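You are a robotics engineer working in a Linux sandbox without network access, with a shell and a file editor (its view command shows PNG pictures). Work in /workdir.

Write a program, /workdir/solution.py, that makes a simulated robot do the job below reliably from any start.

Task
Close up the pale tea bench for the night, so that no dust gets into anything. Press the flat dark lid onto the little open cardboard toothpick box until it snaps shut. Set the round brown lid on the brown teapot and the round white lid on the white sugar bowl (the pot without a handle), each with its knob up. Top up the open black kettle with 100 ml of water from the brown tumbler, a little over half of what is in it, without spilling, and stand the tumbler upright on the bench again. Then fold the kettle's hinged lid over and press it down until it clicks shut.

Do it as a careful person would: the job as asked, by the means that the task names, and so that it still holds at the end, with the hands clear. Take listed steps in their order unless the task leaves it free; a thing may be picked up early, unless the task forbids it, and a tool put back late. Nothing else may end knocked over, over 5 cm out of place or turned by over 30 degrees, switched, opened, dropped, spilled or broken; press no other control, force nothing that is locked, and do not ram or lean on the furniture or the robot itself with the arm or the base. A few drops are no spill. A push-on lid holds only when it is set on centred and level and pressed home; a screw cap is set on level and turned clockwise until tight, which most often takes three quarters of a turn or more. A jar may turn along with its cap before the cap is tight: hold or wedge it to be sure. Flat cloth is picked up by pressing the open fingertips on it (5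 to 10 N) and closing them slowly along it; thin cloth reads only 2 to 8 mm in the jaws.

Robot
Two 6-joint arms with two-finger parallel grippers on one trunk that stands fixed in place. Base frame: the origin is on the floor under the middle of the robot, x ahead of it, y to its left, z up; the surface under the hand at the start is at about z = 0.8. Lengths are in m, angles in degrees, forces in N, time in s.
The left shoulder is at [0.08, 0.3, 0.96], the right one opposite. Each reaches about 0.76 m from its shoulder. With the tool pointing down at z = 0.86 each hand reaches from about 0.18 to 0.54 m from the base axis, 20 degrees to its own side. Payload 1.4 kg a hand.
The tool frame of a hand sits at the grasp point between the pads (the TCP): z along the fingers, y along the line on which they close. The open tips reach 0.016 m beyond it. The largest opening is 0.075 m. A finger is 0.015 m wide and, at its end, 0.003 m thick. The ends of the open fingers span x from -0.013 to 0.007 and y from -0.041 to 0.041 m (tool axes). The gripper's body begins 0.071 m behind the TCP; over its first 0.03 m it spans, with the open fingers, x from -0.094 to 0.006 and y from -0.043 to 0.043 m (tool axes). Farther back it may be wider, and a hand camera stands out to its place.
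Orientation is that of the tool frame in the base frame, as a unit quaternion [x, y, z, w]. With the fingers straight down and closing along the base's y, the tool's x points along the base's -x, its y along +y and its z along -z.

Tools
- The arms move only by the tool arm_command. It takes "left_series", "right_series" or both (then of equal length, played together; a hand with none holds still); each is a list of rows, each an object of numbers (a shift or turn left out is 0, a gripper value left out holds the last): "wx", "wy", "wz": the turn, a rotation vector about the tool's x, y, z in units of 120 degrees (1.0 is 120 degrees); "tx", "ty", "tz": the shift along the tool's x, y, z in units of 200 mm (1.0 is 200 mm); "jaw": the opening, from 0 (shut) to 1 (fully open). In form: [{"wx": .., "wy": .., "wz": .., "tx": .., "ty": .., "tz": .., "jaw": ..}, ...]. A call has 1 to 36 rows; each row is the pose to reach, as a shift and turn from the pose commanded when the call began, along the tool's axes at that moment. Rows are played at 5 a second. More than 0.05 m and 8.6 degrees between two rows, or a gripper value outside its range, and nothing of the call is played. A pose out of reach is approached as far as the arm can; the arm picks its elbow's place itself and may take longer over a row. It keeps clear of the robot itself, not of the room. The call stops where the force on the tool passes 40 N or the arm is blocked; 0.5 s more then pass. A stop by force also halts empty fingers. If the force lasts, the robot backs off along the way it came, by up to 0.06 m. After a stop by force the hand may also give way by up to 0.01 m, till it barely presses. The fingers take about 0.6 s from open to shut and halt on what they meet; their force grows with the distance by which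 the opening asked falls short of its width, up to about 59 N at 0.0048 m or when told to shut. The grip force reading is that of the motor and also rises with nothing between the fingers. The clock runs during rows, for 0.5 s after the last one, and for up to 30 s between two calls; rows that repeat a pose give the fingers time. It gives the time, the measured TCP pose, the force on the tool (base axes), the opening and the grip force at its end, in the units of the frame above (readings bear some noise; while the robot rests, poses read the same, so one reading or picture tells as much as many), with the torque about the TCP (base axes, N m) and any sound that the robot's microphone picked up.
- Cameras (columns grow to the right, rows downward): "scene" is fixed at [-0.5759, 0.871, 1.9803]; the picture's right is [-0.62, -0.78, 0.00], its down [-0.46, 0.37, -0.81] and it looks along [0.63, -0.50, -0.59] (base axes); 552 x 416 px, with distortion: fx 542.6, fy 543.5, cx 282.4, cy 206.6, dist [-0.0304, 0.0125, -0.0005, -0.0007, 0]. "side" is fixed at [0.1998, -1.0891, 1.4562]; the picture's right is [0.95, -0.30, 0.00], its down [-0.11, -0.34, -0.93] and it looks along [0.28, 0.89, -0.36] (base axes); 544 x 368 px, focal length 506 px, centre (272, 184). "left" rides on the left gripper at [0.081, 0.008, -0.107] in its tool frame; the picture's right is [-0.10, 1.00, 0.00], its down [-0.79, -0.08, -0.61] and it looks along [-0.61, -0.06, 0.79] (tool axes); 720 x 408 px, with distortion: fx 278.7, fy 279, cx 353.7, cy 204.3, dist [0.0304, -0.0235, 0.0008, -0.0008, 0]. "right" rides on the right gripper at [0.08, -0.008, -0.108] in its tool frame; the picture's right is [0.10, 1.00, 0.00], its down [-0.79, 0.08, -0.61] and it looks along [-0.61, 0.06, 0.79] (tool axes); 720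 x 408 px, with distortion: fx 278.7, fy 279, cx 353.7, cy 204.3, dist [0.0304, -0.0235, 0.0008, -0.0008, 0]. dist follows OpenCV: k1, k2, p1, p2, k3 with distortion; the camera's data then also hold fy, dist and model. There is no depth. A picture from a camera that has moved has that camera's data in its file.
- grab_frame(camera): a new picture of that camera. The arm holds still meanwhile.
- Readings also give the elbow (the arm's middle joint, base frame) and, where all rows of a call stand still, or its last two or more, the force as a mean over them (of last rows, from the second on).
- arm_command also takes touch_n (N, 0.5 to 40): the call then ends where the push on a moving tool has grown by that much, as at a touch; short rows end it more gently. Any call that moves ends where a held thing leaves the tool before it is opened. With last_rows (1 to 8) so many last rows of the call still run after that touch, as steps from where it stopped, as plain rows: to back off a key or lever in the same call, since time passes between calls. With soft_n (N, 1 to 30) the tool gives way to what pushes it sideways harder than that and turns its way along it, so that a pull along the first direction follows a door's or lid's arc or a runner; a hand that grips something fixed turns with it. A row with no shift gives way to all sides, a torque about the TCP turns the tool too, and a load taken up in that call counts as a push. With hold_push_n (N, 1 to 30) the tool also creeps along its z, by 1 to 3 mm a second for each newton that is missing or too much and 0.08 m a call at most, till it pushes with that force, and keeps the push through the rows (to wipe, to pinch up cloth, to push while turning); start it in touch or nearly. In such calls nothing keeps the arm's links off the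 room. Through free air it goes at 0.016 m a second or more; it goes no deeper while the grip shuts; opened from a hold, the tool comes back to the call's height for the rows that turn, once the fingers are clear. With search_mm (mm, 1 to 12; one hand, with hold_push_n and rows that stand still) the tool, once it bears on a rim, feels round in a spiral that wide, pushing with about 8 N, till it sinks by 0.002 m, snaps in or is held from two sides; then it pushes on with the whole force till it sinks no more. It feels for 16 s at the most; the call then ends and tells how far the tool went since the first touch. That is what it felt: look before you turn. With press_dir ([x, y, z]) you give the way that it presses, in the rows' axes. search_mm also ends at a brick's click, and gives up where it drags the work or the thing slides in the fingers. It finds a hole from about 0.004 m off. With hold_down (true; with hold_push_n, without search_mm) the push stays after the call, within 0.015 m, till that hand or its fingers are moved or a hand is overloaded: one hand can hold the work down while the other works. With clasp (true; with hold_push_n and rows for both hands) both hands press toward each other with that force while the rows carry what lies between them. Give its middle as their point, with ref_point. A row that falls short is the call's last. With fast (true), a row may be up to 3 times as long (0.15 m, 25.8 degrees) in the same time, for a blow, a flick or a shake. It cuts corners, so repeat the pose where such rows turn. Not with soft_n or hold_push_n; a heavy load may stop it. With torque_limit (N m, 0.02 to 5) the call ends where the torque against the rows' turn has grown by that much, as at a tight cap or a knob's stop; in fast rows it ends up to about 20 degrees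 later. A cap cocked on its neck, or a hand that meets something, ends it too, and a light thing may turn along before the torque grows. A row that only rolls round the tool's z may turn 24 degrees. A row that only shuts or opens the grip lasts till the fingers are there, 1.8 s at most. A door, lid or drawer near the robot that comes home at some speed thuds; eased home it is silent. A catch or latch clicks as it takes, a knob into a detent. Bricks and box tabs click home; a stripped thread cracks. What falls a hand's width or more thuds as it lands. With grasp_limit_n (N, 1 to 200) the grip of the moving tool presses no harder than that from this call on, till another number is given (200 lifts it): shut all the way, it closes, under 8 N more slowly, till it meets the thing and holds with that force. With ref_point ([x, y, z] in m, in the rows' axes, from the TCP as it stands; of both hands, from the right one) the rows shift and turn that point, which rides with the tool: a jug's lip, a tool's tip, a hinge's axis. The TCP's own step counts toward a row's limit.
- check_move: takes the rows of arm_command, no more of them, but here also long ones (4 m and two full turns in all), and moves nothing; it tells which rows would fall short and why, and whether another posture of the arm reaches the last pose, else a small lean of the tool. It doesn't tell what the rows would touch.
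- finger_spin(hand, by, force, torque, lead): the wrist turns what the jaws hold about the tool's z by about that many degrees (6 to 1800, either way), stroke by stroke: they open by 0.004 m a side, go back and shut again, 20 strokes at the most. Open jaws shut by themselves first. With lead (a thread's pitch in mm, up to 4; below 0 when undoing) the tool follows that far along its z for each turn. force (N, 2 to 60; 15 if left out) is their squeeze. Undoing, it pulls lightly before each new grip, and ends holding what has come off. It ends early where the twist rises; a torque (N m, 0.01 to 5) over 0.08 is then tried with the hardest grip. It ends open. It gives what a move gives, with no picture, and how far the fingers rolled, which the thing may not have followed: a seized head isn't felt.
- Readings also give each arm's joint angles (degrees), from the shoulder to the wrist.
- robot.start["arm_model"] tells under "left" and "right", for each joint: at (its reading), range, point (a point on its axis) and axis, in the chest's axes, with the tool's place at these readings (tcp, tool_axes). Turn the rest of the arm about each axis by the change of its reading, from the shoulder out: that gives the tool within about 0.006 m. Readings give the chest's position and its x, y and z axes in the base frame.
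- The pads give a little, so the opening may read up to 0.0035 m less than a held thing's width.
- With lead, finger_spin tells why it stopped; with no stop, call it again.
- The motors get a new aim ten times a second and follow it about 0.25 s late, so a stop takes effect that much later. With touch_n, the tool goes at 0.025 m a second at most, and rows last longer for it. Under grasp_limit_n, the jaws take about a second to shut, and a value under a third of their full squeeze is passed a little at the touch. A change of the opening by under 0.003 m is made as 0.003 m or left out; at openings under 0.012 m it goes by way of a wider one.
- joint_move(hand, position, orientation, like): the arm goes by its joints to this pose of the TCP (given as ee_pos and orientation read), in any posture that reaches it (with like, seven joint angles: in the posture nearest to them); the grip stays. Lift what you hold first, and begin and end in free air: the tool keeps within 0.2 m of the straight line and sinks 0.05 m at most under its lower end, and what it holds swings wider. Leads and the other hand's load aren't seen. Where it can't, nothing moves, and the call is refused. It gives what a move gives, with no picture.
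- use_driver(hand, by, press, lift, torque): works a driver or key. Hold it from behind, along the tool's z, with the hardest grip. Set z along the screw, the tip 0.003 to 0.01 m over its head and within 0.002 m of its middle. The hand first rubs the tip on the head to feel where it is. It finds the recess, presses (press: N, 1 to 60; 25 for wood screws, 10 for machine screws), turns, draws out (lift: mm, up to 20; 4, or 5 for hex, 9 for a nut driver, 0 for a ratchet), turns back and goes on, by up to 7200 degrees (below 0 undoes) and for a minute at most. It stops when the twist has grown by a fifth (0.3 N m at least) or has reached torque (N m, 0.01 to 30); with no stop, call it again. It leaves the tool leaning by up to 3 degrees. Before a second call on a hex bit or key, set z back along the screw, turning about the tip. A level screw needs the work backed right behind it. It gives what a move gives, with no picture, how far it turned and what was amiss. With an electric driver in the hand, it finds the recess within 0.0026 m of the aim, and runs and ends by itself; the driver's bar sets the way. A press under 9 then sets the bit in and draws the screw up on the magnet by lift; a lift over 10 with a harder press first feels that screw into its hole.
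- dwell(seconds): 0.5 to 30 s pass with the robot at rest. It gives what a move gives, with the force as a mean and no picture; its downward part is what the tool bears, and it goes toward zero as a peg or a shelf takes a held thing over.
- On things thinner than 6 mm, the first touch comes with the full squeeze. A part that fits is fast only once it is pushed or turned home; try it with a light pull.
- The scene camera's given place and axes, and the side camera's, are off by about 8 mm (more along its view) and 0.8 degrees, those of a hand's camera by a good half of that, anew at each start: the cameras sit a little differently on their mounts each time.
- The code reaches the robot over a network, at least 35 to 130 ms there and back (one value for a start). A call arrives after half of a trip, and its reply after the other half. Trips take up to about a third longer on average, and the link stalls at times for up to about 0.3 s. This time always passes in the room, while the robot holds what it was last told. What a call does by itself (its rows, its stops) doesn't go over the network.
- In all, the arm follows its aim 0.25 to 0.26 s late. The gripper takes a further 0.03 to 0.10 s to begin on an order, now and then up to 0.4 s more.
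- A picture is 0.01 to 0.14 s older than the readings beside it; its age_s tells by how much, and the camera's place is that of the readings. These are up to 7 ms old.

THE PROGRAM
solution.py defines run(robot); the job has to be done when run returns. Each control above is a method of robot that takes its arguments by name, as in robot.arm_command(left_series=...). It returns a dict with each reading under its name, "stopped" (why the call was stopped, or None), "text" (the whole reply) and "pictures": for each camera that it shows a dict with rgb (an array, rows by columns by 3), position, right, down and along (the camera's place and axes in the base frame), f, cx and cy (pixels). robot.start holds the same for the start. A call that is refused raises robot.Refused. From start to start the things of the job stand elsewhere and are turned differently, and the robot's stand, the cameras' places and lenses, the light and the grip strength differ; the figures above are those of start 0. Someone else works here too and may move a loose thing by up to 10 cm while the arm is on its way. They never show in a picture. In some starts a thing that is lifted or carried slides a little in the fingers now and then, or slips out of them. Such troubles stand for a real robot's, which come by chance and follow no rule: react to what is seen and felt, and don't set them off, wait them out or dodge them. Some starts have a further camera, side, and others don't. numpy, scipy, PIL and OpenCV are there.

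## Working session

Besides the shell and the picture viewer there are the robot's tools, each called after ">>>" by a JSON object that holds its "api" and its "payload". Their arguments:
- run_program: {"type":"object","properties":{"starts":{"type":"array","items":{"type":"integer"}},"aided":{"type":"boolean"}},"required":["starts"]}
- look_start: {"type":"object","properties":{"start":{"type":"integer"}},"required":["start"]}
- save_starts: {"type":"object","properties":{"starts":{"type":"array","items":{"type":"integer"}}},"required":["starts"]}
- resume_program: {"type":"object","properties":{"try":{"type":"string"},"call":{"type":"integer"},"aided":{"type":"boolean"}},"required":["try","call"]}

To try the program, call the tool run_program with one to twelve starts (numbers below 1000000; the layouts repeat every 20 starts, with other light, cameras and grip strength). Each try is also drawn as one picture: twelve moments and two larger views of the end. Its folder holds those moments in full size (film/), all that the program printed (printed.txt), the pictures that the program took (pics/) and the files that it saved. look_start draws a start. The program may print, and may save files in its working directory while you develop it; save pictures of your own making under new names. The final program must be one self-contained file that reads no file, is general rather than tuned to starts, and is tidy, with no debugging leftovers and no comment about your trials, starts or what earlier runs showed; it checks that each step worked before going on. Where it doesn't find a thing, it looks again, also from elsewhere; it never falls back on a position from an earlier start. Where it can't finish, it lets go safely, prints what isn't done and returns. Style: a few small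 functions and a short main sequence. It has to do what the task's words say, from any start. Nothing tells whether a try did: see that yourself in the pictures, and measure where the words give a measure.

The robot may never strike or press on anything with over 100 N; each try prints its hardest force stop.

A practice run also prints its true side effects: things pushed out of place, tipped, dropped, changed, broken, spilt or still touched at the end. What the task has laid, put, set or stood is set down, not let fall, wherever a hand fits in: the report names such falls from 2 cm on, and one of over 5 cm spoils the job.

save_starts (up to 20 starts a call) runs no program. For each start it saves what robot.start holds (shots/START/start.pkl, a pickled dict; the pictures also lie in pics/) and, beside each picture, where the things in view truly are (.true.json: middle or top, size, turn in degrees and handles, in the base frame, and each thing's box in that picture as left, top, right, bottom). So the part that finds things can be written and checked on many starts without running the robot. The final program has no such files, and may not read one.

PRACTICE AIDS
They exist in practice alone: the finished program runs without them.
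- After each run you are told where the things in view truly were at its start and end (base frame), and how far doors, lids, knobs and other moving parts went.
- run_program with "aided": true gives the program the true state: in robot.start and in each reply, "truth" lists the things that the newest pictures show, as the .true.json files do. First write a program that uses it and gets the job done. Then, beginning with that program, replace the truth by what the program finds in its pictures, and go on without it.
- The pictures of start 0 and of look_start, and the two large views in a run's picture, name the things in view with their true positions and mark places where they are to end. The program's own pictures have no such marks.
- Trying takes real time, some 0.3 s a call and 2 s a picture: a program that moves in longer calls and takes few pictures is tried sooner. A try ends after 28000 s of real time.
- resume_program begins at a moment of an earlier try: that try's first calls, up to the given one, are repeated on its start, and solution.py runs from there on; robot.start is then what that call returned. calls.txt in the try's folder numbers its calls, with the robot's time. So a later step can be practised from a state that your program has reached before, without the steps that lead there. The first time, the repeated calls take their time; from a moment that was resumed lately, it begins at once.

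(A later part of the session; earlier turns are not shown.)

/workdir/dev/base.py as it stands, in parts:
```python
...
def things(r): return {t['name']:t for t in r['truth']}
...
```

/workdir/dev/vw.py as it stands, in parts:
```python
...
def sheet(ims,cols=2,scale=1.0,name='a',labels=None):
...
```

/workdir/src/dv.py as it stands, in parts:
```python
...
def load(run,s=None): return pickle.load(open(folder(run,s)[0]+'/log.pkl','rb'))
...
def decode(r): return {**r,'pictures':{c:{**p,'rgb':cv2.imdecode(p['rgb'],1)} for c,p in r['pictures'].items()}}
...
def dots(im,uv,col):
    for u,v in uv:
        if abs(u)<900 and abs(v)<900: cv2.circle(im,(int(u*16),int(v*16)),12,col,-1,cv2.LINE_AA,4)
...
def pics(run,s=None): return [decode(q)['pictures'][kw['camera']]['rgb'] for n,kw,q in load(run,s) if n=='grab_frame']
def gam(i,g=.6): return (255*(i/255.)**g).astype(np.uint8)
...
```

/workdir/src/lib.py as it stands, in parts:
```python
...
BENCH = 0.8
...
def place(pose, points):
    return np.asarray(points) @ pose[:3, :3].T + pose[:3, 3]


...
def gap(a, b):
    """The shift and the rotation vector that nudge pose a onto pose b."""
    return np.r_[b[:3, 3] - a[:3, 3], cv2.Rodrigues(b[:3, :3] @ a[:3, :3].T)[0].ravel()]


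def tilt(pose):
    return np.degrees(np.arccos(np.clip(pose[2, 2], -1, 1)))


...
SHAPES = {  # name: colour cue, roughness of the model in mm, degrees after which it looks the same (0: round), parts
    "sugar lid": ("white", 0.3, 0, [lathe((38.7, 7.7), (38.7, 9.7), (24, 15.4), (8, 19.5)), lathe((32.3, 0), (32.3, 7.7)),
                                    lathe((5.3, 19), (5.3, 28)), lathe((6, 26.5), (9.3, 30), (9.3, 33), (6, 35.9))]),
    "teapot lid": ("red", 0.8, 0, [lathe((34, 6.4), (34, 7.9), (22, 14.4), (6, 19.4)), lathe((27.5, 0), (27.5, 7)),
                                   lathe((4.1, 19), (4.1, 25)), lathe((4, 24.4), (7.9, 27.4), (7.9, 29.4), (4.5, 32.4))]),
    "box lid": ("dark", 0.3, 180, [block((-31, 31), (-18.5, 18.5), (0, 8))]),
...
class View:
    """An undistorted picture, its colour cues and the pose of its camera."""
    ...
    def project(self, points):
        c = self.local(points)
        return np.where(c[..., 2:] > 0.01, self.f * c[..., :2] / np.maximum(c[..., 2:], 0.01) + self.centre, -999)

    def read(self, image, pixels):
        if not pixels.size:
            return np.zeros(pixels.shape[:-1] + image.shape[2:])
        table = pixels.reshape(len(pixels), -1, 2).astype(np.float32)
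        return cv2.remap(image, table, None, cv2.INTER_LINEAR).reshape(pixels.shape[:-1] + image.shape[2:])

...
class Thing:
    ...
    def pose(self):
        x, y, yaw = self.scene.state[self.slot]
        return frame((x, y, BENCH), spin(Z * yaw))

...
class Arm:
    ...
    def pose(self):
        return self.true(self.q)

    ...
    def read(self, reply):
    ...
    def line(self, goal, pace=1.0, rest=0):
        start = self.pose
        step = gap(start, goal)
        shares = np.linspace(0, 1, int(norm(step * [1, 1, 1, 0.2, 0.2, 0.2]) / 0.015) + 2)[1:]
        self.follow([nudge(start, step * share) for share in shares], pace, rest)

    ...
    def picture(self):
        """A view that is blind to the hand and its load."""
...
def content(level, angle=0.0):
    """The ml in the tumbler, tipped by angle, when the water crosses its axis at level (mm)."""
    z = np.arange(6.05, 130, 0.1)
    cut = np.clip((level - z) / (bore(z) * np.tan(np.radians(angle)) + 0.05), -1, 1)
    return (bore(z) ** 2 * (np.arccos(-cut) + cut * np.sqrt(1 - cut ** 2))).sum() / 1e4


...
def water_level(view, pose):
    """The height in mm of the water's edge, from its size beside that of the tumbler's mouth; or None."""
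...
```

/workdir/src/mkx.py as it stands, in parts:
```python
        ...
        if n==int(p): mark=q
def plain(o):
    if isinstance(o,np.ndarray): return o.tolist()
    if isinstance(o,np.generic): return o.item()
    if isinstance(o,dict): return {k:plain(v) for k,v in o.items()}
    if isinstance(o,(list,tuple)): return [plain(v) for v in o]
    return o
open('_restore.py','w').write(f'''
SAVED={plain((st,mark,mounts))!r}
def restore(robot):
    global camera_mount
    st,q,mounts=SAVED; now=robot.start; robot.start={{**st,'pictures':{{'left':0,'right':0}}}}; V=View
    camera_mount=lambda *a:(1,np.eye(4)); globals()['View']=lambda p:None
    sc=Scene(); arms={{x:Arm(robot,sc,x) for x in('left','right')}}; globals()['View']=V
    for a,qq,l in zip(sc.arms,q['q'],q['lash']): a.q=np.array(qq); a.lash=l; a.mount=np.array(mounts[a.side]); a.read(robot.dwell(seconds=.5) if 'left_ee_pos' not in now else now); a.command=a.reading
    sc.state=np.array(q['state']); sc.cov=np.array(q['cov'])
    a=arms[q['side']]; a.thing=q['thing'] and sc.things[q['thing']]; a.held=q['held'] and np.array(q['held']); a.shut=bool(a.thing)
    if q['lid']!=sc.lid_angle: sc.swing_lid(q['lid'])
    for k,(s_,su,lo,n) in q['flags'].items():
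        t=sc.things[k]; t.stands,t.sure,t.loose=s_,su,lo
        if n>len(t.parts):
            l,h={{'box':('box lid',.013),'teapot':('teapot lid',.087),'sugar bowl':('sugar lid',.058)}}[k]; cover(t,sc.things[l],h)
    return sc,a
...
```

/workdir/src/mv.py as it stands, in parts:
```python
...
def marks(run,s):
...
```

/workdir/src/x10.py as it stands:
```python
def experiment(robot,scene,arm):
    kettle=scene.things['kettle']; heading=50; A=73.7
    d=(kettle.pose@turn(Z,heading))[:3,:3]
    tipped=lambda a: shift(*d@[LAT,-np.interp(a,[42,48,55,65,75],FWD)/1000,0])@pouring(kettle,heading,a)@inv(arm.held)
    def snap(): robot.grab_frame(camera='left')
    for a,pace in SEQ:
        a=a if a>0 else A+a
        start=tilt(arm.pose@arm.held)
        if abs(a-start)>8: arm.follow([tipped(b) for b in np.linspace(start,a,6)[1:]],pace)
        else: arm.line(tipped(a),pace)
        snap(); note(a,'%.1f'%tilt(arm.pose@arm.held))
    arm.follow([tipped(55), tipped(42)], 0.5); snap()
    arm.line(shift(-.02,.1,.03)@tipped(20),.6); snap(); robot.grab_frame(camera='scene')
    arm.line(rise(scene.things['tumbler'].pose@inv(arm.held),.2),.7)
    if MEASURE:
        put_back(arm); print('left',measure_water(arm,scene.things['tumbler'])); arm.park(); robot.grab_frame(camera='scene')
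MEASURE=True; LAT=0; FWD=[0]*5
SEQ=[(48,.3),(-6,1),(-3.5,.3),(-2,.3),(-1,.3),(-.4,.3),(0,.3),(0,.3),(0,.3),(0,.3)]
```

```bash
cd /workdir/src; export OMP_NUM_THREADS=1; python3 - <<'E'
s=open('mkx.py').read()
s=s.replace("def plain(o):","""from mv import marks as _marks
colours={}
for k,sc,a,T in _marks(run,s):
    if a.bench_colour is None: a.picture(); colours[a.side]=a.bench_colour
    if len(colours)==2: break
def plain(o):""").replace("(st,mark,mounts))","(st,mark,mounts,colours))").replace("st,q,mounts=SAVED","st,q,mounts,colours=SAVED").replace("a.lash=l;","a.lash=l; a.bench_colour=np.array(colours[a.side]);")
open('mkx.py','w').write(s)
E
cat > t45.py <<'E'
from dv import *
run=sys.argv[1]; P=pics(run); ims=[]
for i,p in enumerate(P):
    if p.shape[1]==720 and i<11: ims.append(cv2.resize(gam(p[0:300,60:330].copy(),.6),None,fx=1.4,fy=1.4,interpolation=cv2.INTER_CUBIC))
ims=ims[:4]+ims[5:6]+ims[8:11]
for p in P:
    if p.shape[1]!=720: ims.append(cv2.resize(gam(p[p.shape[0]*4//10:,p.shape[1]//5:p.shape[1]*6//10].copy(),.8),ims[0].shape[1::-1],interpolation=cv2.INTER_CUBIC))
sheet(ims,5)
E
python3 t45.py 33; cat ../runs/033_start11/notes.txt
```

```text
2 t255 p1 48 47.8
4 t257 p2 67.7 68.3
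6 t258 p3 70.2 70.1
8 t259 p4 71.7 72.1
10 t260 p5 72.7 72.8
12 t261 p6 73.3 73.6
14 t262 p7 73.7 73.9
16 t263 p8 73.7 73.9
18 t263 p9 73.7 73.8
20 t264 p10 73.7 73.9
```

View /workdir/view/a.png

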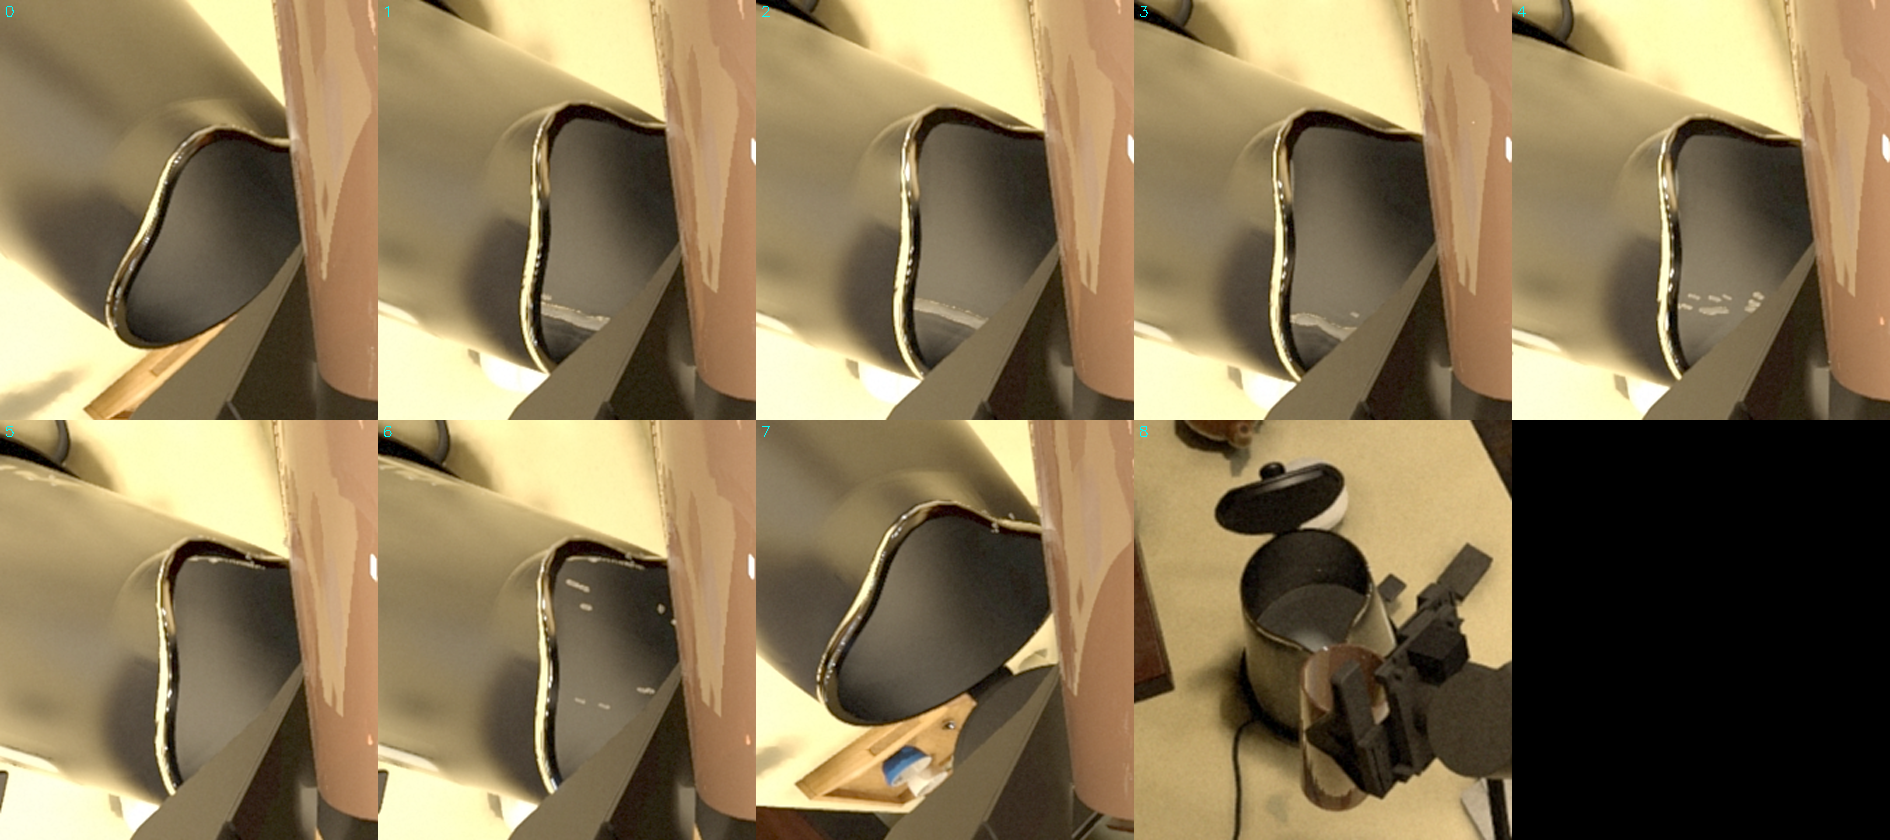

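```bash
cd /workdir/src; export OMP_NUM_THREADS=1; python3 mkx.py 32 11 33 x10.py "FWD=[0,20,20,14,22]"
```

```text
(no output)
```

>>> {"api": "resume_program", "payload": {"try": "032_start11", "call": 165}}

```text
start 11: the program crashed; ended at 324 s after 54 calls; force stops 0; side effects: none; picture: runs/034_start11/film.png
truly, at the start (base frame, m): empty toothpick box middle [0.394, 0.008, 0.81], turned 34.0 degrees; teapot lid middle [0.472, -0.279, 0.816], turned -177.0 degrees; brown teapot middle [0.602, -0.318, 0.847], turned -84.0 degrees; sugar bowl lid middle [0.417, -0.103, 0.818], turned 153.0 degrees; sugar bowl middle [0.542, -0.137, 0.832], turned -1.0 degrees; smoked tumbler middle [0.53, 0.23, 0.865], turned 90.0 degrees; kettle middle [0.59, 0.037, 0.914], turned -90.0 degrees; tea bench top [0.53, -0.2, 0.8], turned 90.0 degrees; kettle lid middle [0.591, 0.015, 1.072], turned to 82.0 degrees (shut 0.0, open 82.0); white guest towel middle [0.424, 0.29, 0.812], its own corners [[0.478, 0.228, 0.803], [0.481, 0.233, 0.809], [0.503, 0.247, 0.807], [0.479, 0.226, 0.819]], 29% lying open; toothpick box lid middle [0.38, 0.13, 0.804], turned 90.0 degrees; towel warmer switch middle [0.538, 0.49, 0.834], turned to -7.0 degrees (shut -7.0, open 7.0); blue teacup middle [0.45, -0.6, 0.836], turned -140.0 degrees; kettle switch middle [0.493, 0.013, 0.838], turned to 0.0 degrees (shut 0.0, open 14.0); kettle base middle [0.59, 0.068, 0.811], turned -90.0 degrees; towel chest top drawer middle [0.515, 0.56, 0.646], slid to 0.0 (shut 0.0, open 0.37)
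truly, at the end (base frame, m): empty toothpick box middle [0.402, 0.01, 0.81], turned 34.0 degrees; teapot lid middle [0.604, -0.323, 0.903], turned -147.0 degrees; brown teapot middle [0.602, -0.318, 0.847], turned -84.0 degrees; sugar bowl lid middle [0.542, -0.137, 0.876], turned 138.0 degrees; sugar bowl middle [0.542, -0.137, 0.832], turned -1.0 degrees; smoked tumbler middle [0.557, 0.228, 0.865], turned 94.0 degrees; kettle middle [0.59, 0.037, 0.914], turned -90.0 degrees; tea bench top [0.53, -0.2, 0.8], turned 90.0 degrees; kettle lid middle [0.591, 0.015, 1.072], turned to 81.9 degrees (shut 0.0, open 82.0); white guest towel middle [0.424, 0.29, 0.812], its own corners [[0.478, 0.228, 0.803], [0.481, 0.233, 0.809], [0.503, 0.247, 0.807], [0.479, 0.226, 0.819]], 29% lying open; kettle base middle [0.59, 0.068, 0.811], turned -90.0 degrees; kettle switch middle [0.493, 0.013, 0.838], turned to 0.0 degrees (shut 0.0, open 14.0); toothpick box lid middle [0.402, 0.01, 0.817], turned 33.0 degrees; kettle base cord middle [0.786, 0.194, 0.827]; towel warmer switch middle [0.538, 0.49, 0.834], turned to -7.0 degrees (shut -7.0, open 7.0); kettle base plug middle [0.878, 0.22, 0.97], turned -90.0 degrees
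truly, parts that move: kettle lid turns from 0 (shut) to 82 (open) degrees: 82 at the start, 81.9 to 82 on the way, 81.9 at the end; towel warmer switch turns from -7 (shut) to 7 (open) degrees: -7 at the start, -7 to -7 on the way, -7 at the end; kettle switch turns from 0 (shut) to 14 (open) degrees: 0 at the start, 0 to 0 on the way, 0 at the end; towel chest top drawer slides from 0 (shut) to 370 (open) mm: 0 at the start, 0 to 0 on the way, 0 at the end
Traceback (most recent call last):
  File "solution.py", line 1357, in run
    try: _run(ROBOT)
         ~~~~^^^^^^^
  File "solution.py", line 1375, in _run
    def _run(robot): experiment(robot,*restore(robot))
                     ~~~~~~~~~~^^^^^^^^^^^^^^^^^^^^^^^
  File "solution.py", line 1391, in experiment
    put_back(arm); print('left',measure_water(arm,scene.things['tumbler'])); arm.park(); robot.grab_frame(camera='scene')
                                ~~~~~~~~~~~~~^^^^^^^^^^^^^^^^^^^^^^^^^^^^^
  File "solution.py", line 1330, in g
    try: r=f(*a,**k)
           ~^^^^^^^^
  File "solution.py", line 1146, in measure_water
    raise Trouble("can't see the water in the tumbler")
<run_path>.Trouble: can't see the water in the tumbler
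```

```bash
cd /workdir/src; export OMP_NUM_THREADS=1; python3 t45.py 34
```

```text
(no output)
```

View /workdir/view/a.png

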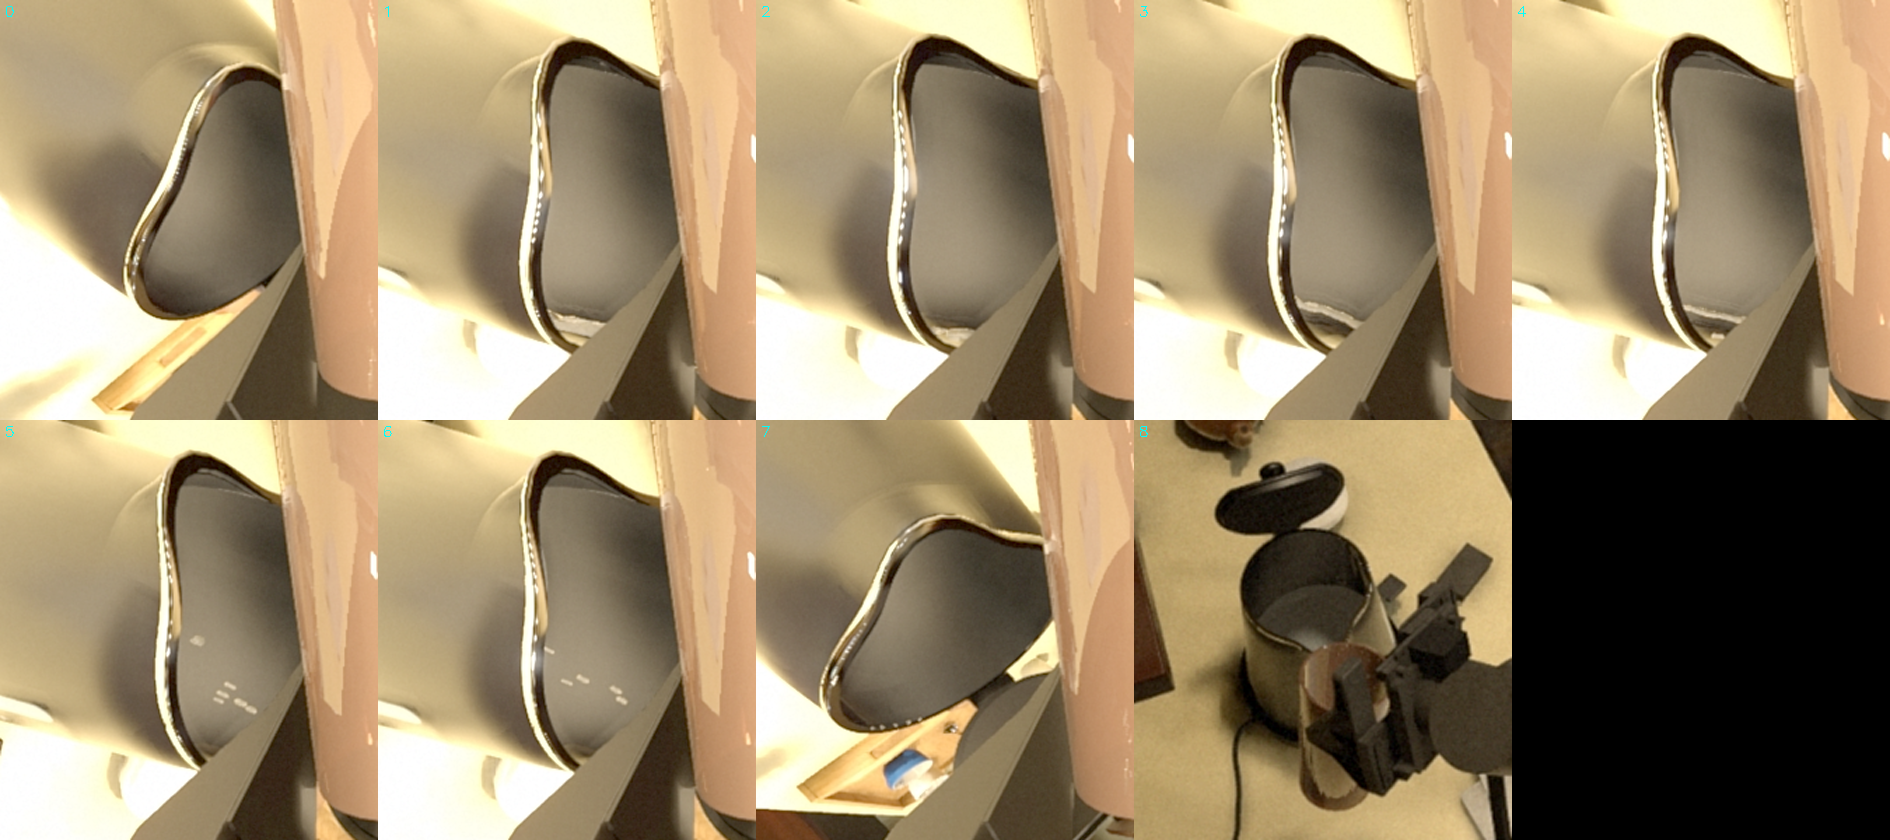

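```bash
cd /workdir/src; export OMP_NUM_THREADS=1; cat ../runs/034_start11/notes.txt | tail -8; cat > /tmp/v.py <<'E'
from dv import *
P=pics(34); print(len(P)); sheet([gam(p,.7) for p in P[-6:] if p.shape[1]==720],2)
E
PYTHONPATH=$PYTHONPATH:. python3 /tmp/v.py
```

```text
14 t262 p7 73.7 74.0
16 t263 p8 73.7 73.7
18 t264 p9 73.7 73.5
20 t265 p10 73.7 73.9
29 t282 p14 check_hold True [ 0.  -0.1 -0.   0.   0.  -0. ]
38 t290 p14 lower -0.2 [ 5.1 -0.3 -0.  -0.2 -1.4  0.2] [0.5 0.2 2.3]
41 t295 p14 let_go
54 t324 p18 measure_water TROUBLE can't see the water in the tumbler
18
```

View /workdir/view/a.png

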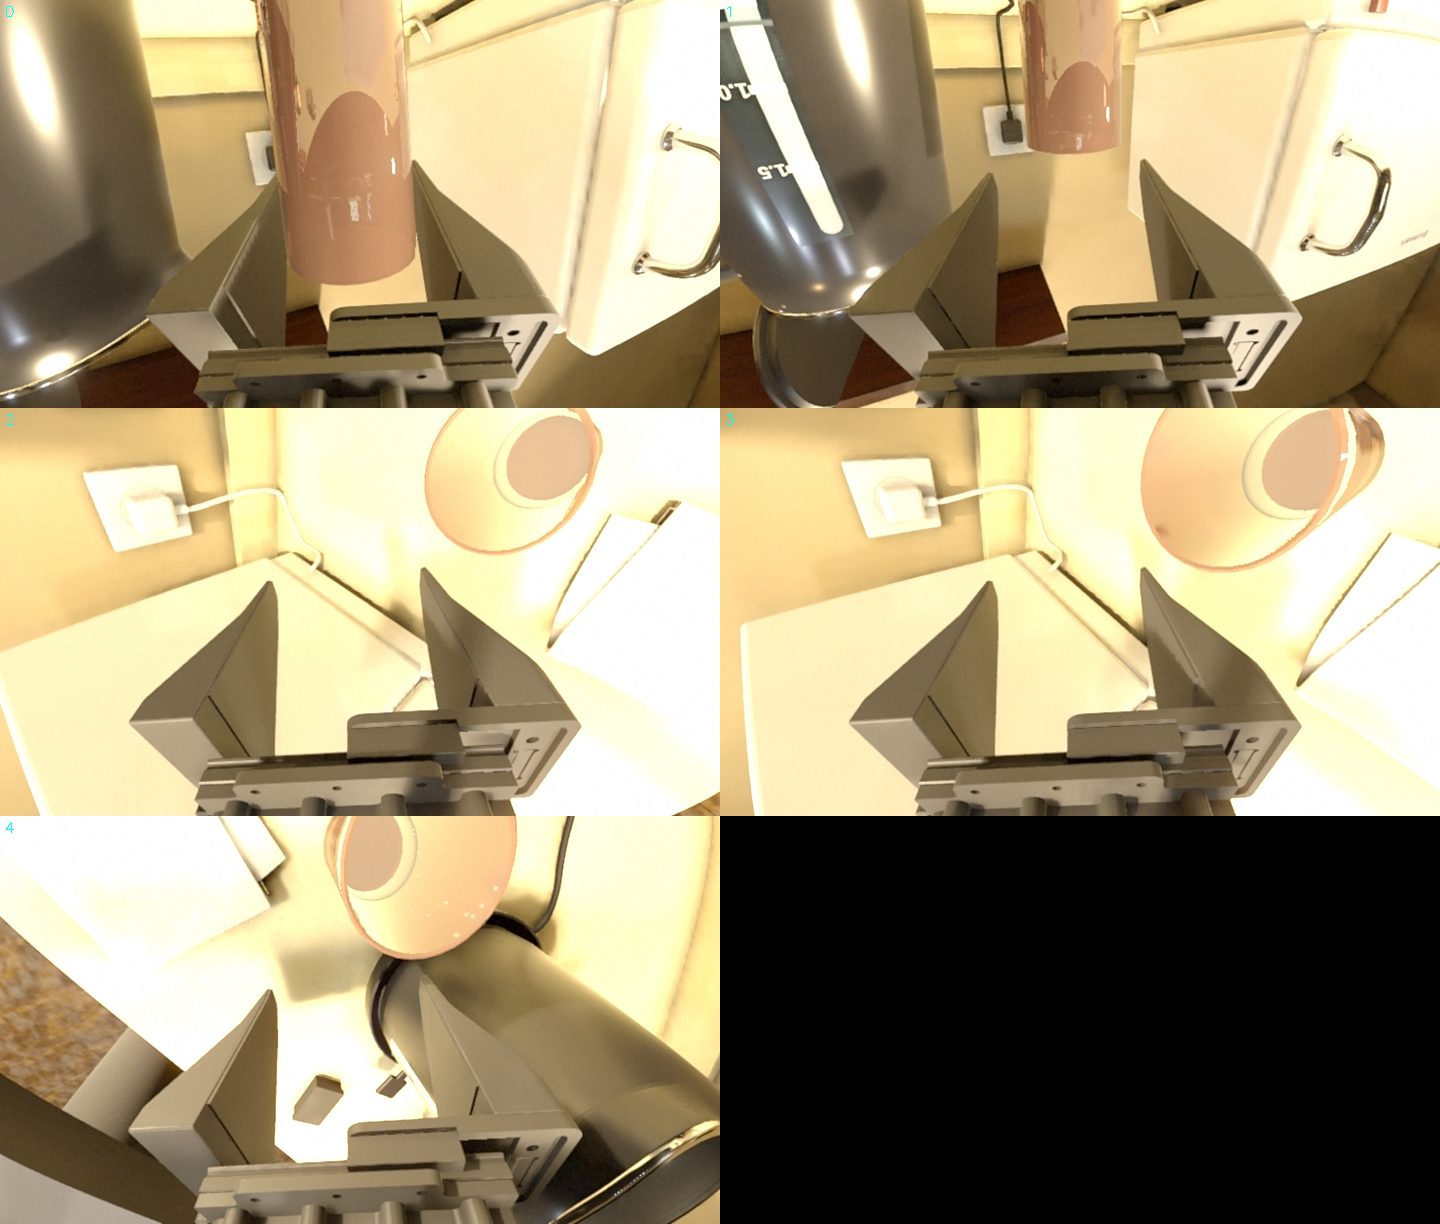

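```bash
cd /workdir/src; export OMP_NUM_THREADS=1; cat > /tmp/v.py <<'E'
from dv import *
for run in (33,34):
  L=load(run); n=0
  for name,kw,q in L:
    n+=name=='grab_frame'
    if name=='mark': print(run,n,q['state'][48:51]*1000,q['thing'])
    elif name=='arm_command' and n>=13: print('   ',np.array(q['left_ee_pos'])*1000,len(kw['left_series']))
print(list(SHAPES))
E
PYTHONPATH=$PYTHONPATH:. python3 /tmp/v.py
```

```text
    [ 527.6  229.5 1080.2] 28
    [533.2 226.6 939. ] 13
    [ 527.5  229.1 1080.5] 28
    [534.4 226.8 940. ] 13
34 14 [533.3 228.5 374.2] tumbler
    [528.4 227.9 920.6] 3
    [528.9 228.4 913.5] 2
    [529.1 230.2 906.4] 2
    [529.7 229.8 900.3] 2
    [529.4 230.  896.1] 1
    [529.  229.  891.2] 1
    [529.3 228.1 886.8] 1
    [530.1 228.1 886.1] 1
    [531.5 227.7 886. ] 1
    [551.7 228.1 890.9] 4
    [556.8 226.2 899. ] 4
    [489.7 199.9 925.8] 7
34 15 [533.3 228.5 374.2] None
    [489.6 199.9 925.7] 4
    [585.3 282.  973.2] 28
34 16 [533.3 228.5 374.2] None
    [587.8 285.7 952.4] 3
34 17 [533.3 228.5 374.2] None
    [474.5 231.  989.5] 36
    [509.1 191.2 926.7] 25
34 18 [533.3 228.5 374.2] None
['sugar lid', 'teapot lid', 'box lid', 'box', 'sugar bowl', 'teapot', 'tumbler', 'kettle']
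```

```bash
cd /workdir/src; export OMP_NUM_THREADS=1; cat > t46.py <<'E'
"t46.py run pics: the pour plane (along the tumbler, height) rectified from the left camera; kettle rim marked"
from mv import *
def plane(v,sc,a):
    k=sc.things['kettle']; cup=a.pose@a.held; ax=cup[:3,2]; f=np.r_[ax[:2]/norm(ax[:2]),0]; lip=cup[:3,3]+ax*.13+.033*(f*ax[2]-Z*norm(ax[:2]))
    c=k.pose[:3,3]; o=lip-f*((lip-c)@f); o[2]=BENCH; lat=norm((o-c)[:2]); half=np.sqrt(.056**2-lat**2)
    s=np.arange(-.1,.08,.0004); z=np.arange(.29,.17,-.0004)
    P=o+s[None,:,None]*f+z[:,None,None]*Z
    im=gam(np.clip(v.read(v.rgb,v.project(P)),0,255),.6).copy()
    px=lambda a_,b_:(int((a_+.1)/.0004),int((.29-b_)/.0004))
    for h in(-half,half): cv2.line(im,px(h,.212),px(h,.19),(0,255,0),1)
    cv2.line(im,px(-half,.212),px(half,.212),(0,160,0),1); cv2.circle(im,px((lip-c)@f,lip[2]-BENCH),4,(255,0,0),-1)
    cv2.putText(im,'%.0f lat %.0f'%(tilt(cup),lat*1000),(300,20),0,.5,(255,255,0),1)
    return im
src,s,p0=sys.argv[1].split(':')
for n,sc,a,T in marks(src,s):
    if n==int(p0): break
ims=[]
for spec in sys.argv[2:]:
    run,ps=spec.split(':'); ps=list(map(int,ps.split(','))); n=0; state=sc.state.copy()
    for name,kw,q in load(run,s)[1:]:
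        if name=='arm_command': a.read(q); sc.state=state.copy()
        if name=='grab_frame':
            n+=1
            if n in ps: v=View(decode(q)['pictures']['left']); v.pose=a.pose@a.mount; ims.append(plane(v,sc,a))
sheet(ims,4)
E
python3 t46.py 32:11:33 32:34,35 33:2,3,4,6,9,10 34:2,3,4,6,7,8,9,10
```

```text
(no output)
```

View /workdir/view/a.png

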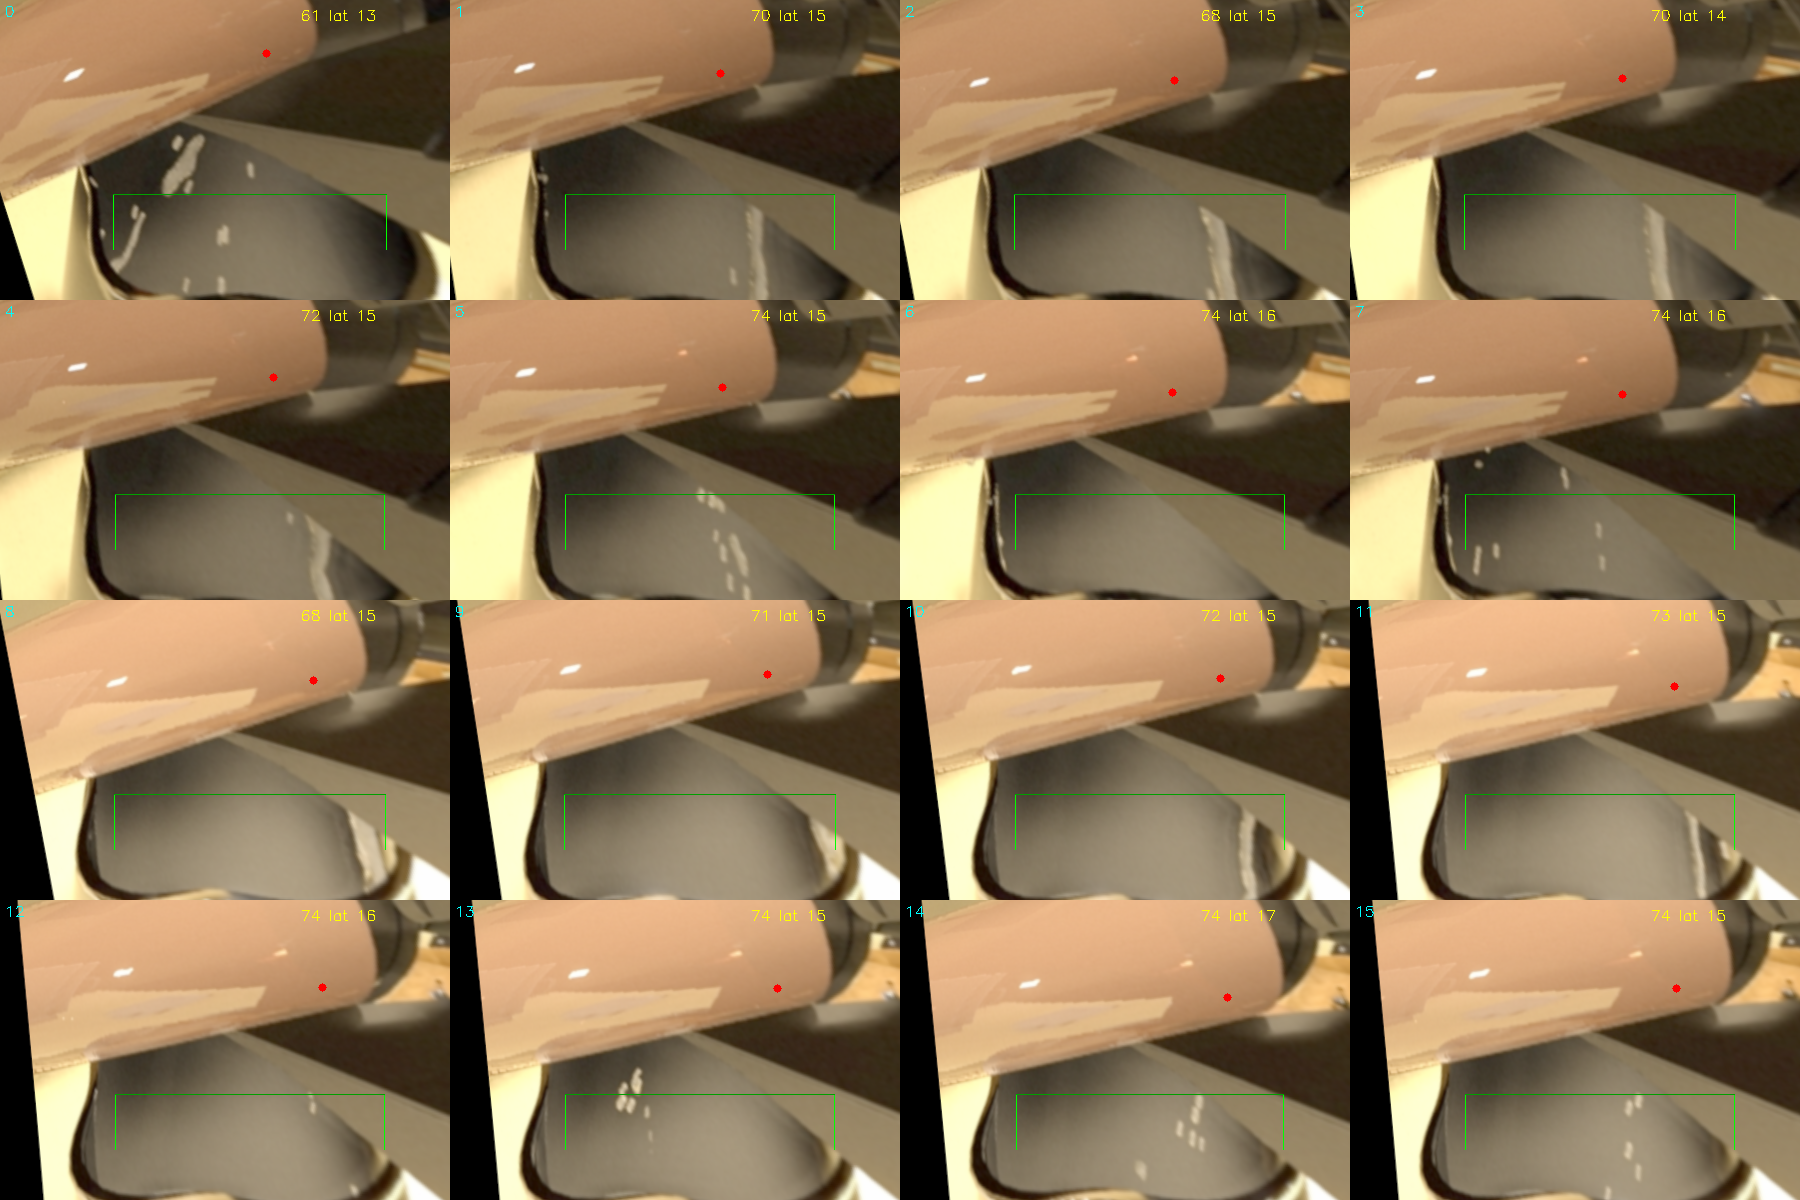

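```bash
cd /workdir/src; export OMP_NUM_THREADS=1; cat > t47.py <<'E'
"t47.py run:start:pic,pic..: water level fits"
from mv import *
import lib
FITS=[]; _F=lib.Fit
class F2(_F):
    def __init__(s,*a,**k): super().__init__(*a,**k); FITS.append((s,a[1]))
lib.Fit=F2
ims=[]
for spec in sys.argv[1:]:
    run,s,ps=spec.split(':'); ps=list(map(int,ps.split(',')))
    for n,sc,a,T in marks(run,s):
        if n in ps:
            v=a.picture(); FITS.clear(); l=water_level(v,sc.things['tumbler'].pose); rim,edge=FITS[0],FITS[-1]
            print(spec,n,l and '%.1f %.1f ml'%(l,content(l)),'rim %.2f %.2f'%(rim[0].quality,rim[0].shown),gap(sc.things['tumbler'].pose,rim[0].pose)[:3]*1000,'edge %.2f %.2f'%(edge[0].quality,edge[0].shown),edge[0].step[:3]*1000,'eye',(v.pose[:3,3]-place(rim[0].pose,Z*.13))*1000)
            im=gam(np.clip(v.rgb,0,255),.7).copy(); c=v.project(place(rim[0].pose,Z*.11)).astype(int); Zm=2.2
            im=cv2.warpAffine(im,np.array([[Zm,0,235-Zm*c[0]],[0,Zm,215-Zm*c[1]]],float),(470,430),flags=cv2.INTER_CUBIC)
            for f,parts in(rim,edge): dots(im,(v.project(place(f.pose,parts[0]))-c)*Zm+[235,215],(0,255,0))
            ims.append(im)
        elif a.bench_colour is None: a.picture()
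sheet(ims,4)
E
python3 t47.py 32:13:30,40,54,64,74 32:11:28,38 32:12:37
```

```text
32:13:30,40,54,64,74 30 80.2 179.9 ml rim 0.99 1.00 [ 1.1 -0.3  3.5] edge 0.67 1.00 [ 0.2 -0.4 -0. ] eye [-17.1  29.5 132.2]
32:13:30,40,54,64,74 40 44.9 89.4 ml rim 0.98 1.00 [-4.   2.   3.6] edge 0.76 1.00 [ 0.9  0.1 -0.1] eye [-13.7  28.4 139.1]
32:13:30,40,54,64,74 54 45.9 91.8 ml rim 0.99 0.69 [ 3.8 -1.4  2.4] edge 0.79 0.78 [ 0.6  1.3 -0. ] eye [ -0.9 -27.  103.7]
32:13:30,40,54,64,74 64 48.3 97.7 ml rim 0.96 0.81 [7.8 0.  2.4] edge 0.76 1.00 [0.3 1.2 0. ] eye [ -7.4 -29.8 138.6]
32:13:30,40,54,64,74 74 39.9 77.3 ml rim 0.97 0.79 [ 3.4 -1.9  2.6] edge 0.80 1.00 [ 0.8  1.2 -0. ] eye [ -3.9 -28.6 136.8]
32:11:28,38 28 80.5 180.6 ml rim 0.95 0.84 [ 1.5 -0.4  2.5] edge 0.91 1.00 [ 0.3  0.8 -0. ] eye [ -6.  -29.3 135.4]
32:11:28,38 38 42.4 83.3 ml rim 0.91 0.81 [ 2.9 -0.4  2.7] edge 0.79 1.00 [ 0.4  1.2 -0. ] eye [ -8.9 -28.5 135.3]
32:12:37 37 40.1 77.8 ml rim 0.96 0.82 [ 5.5 -1.6  1.8] edge 0.80 1.00 [0.1 0.3 0.1] eye [ -0.4 -27.2 137.3]
```

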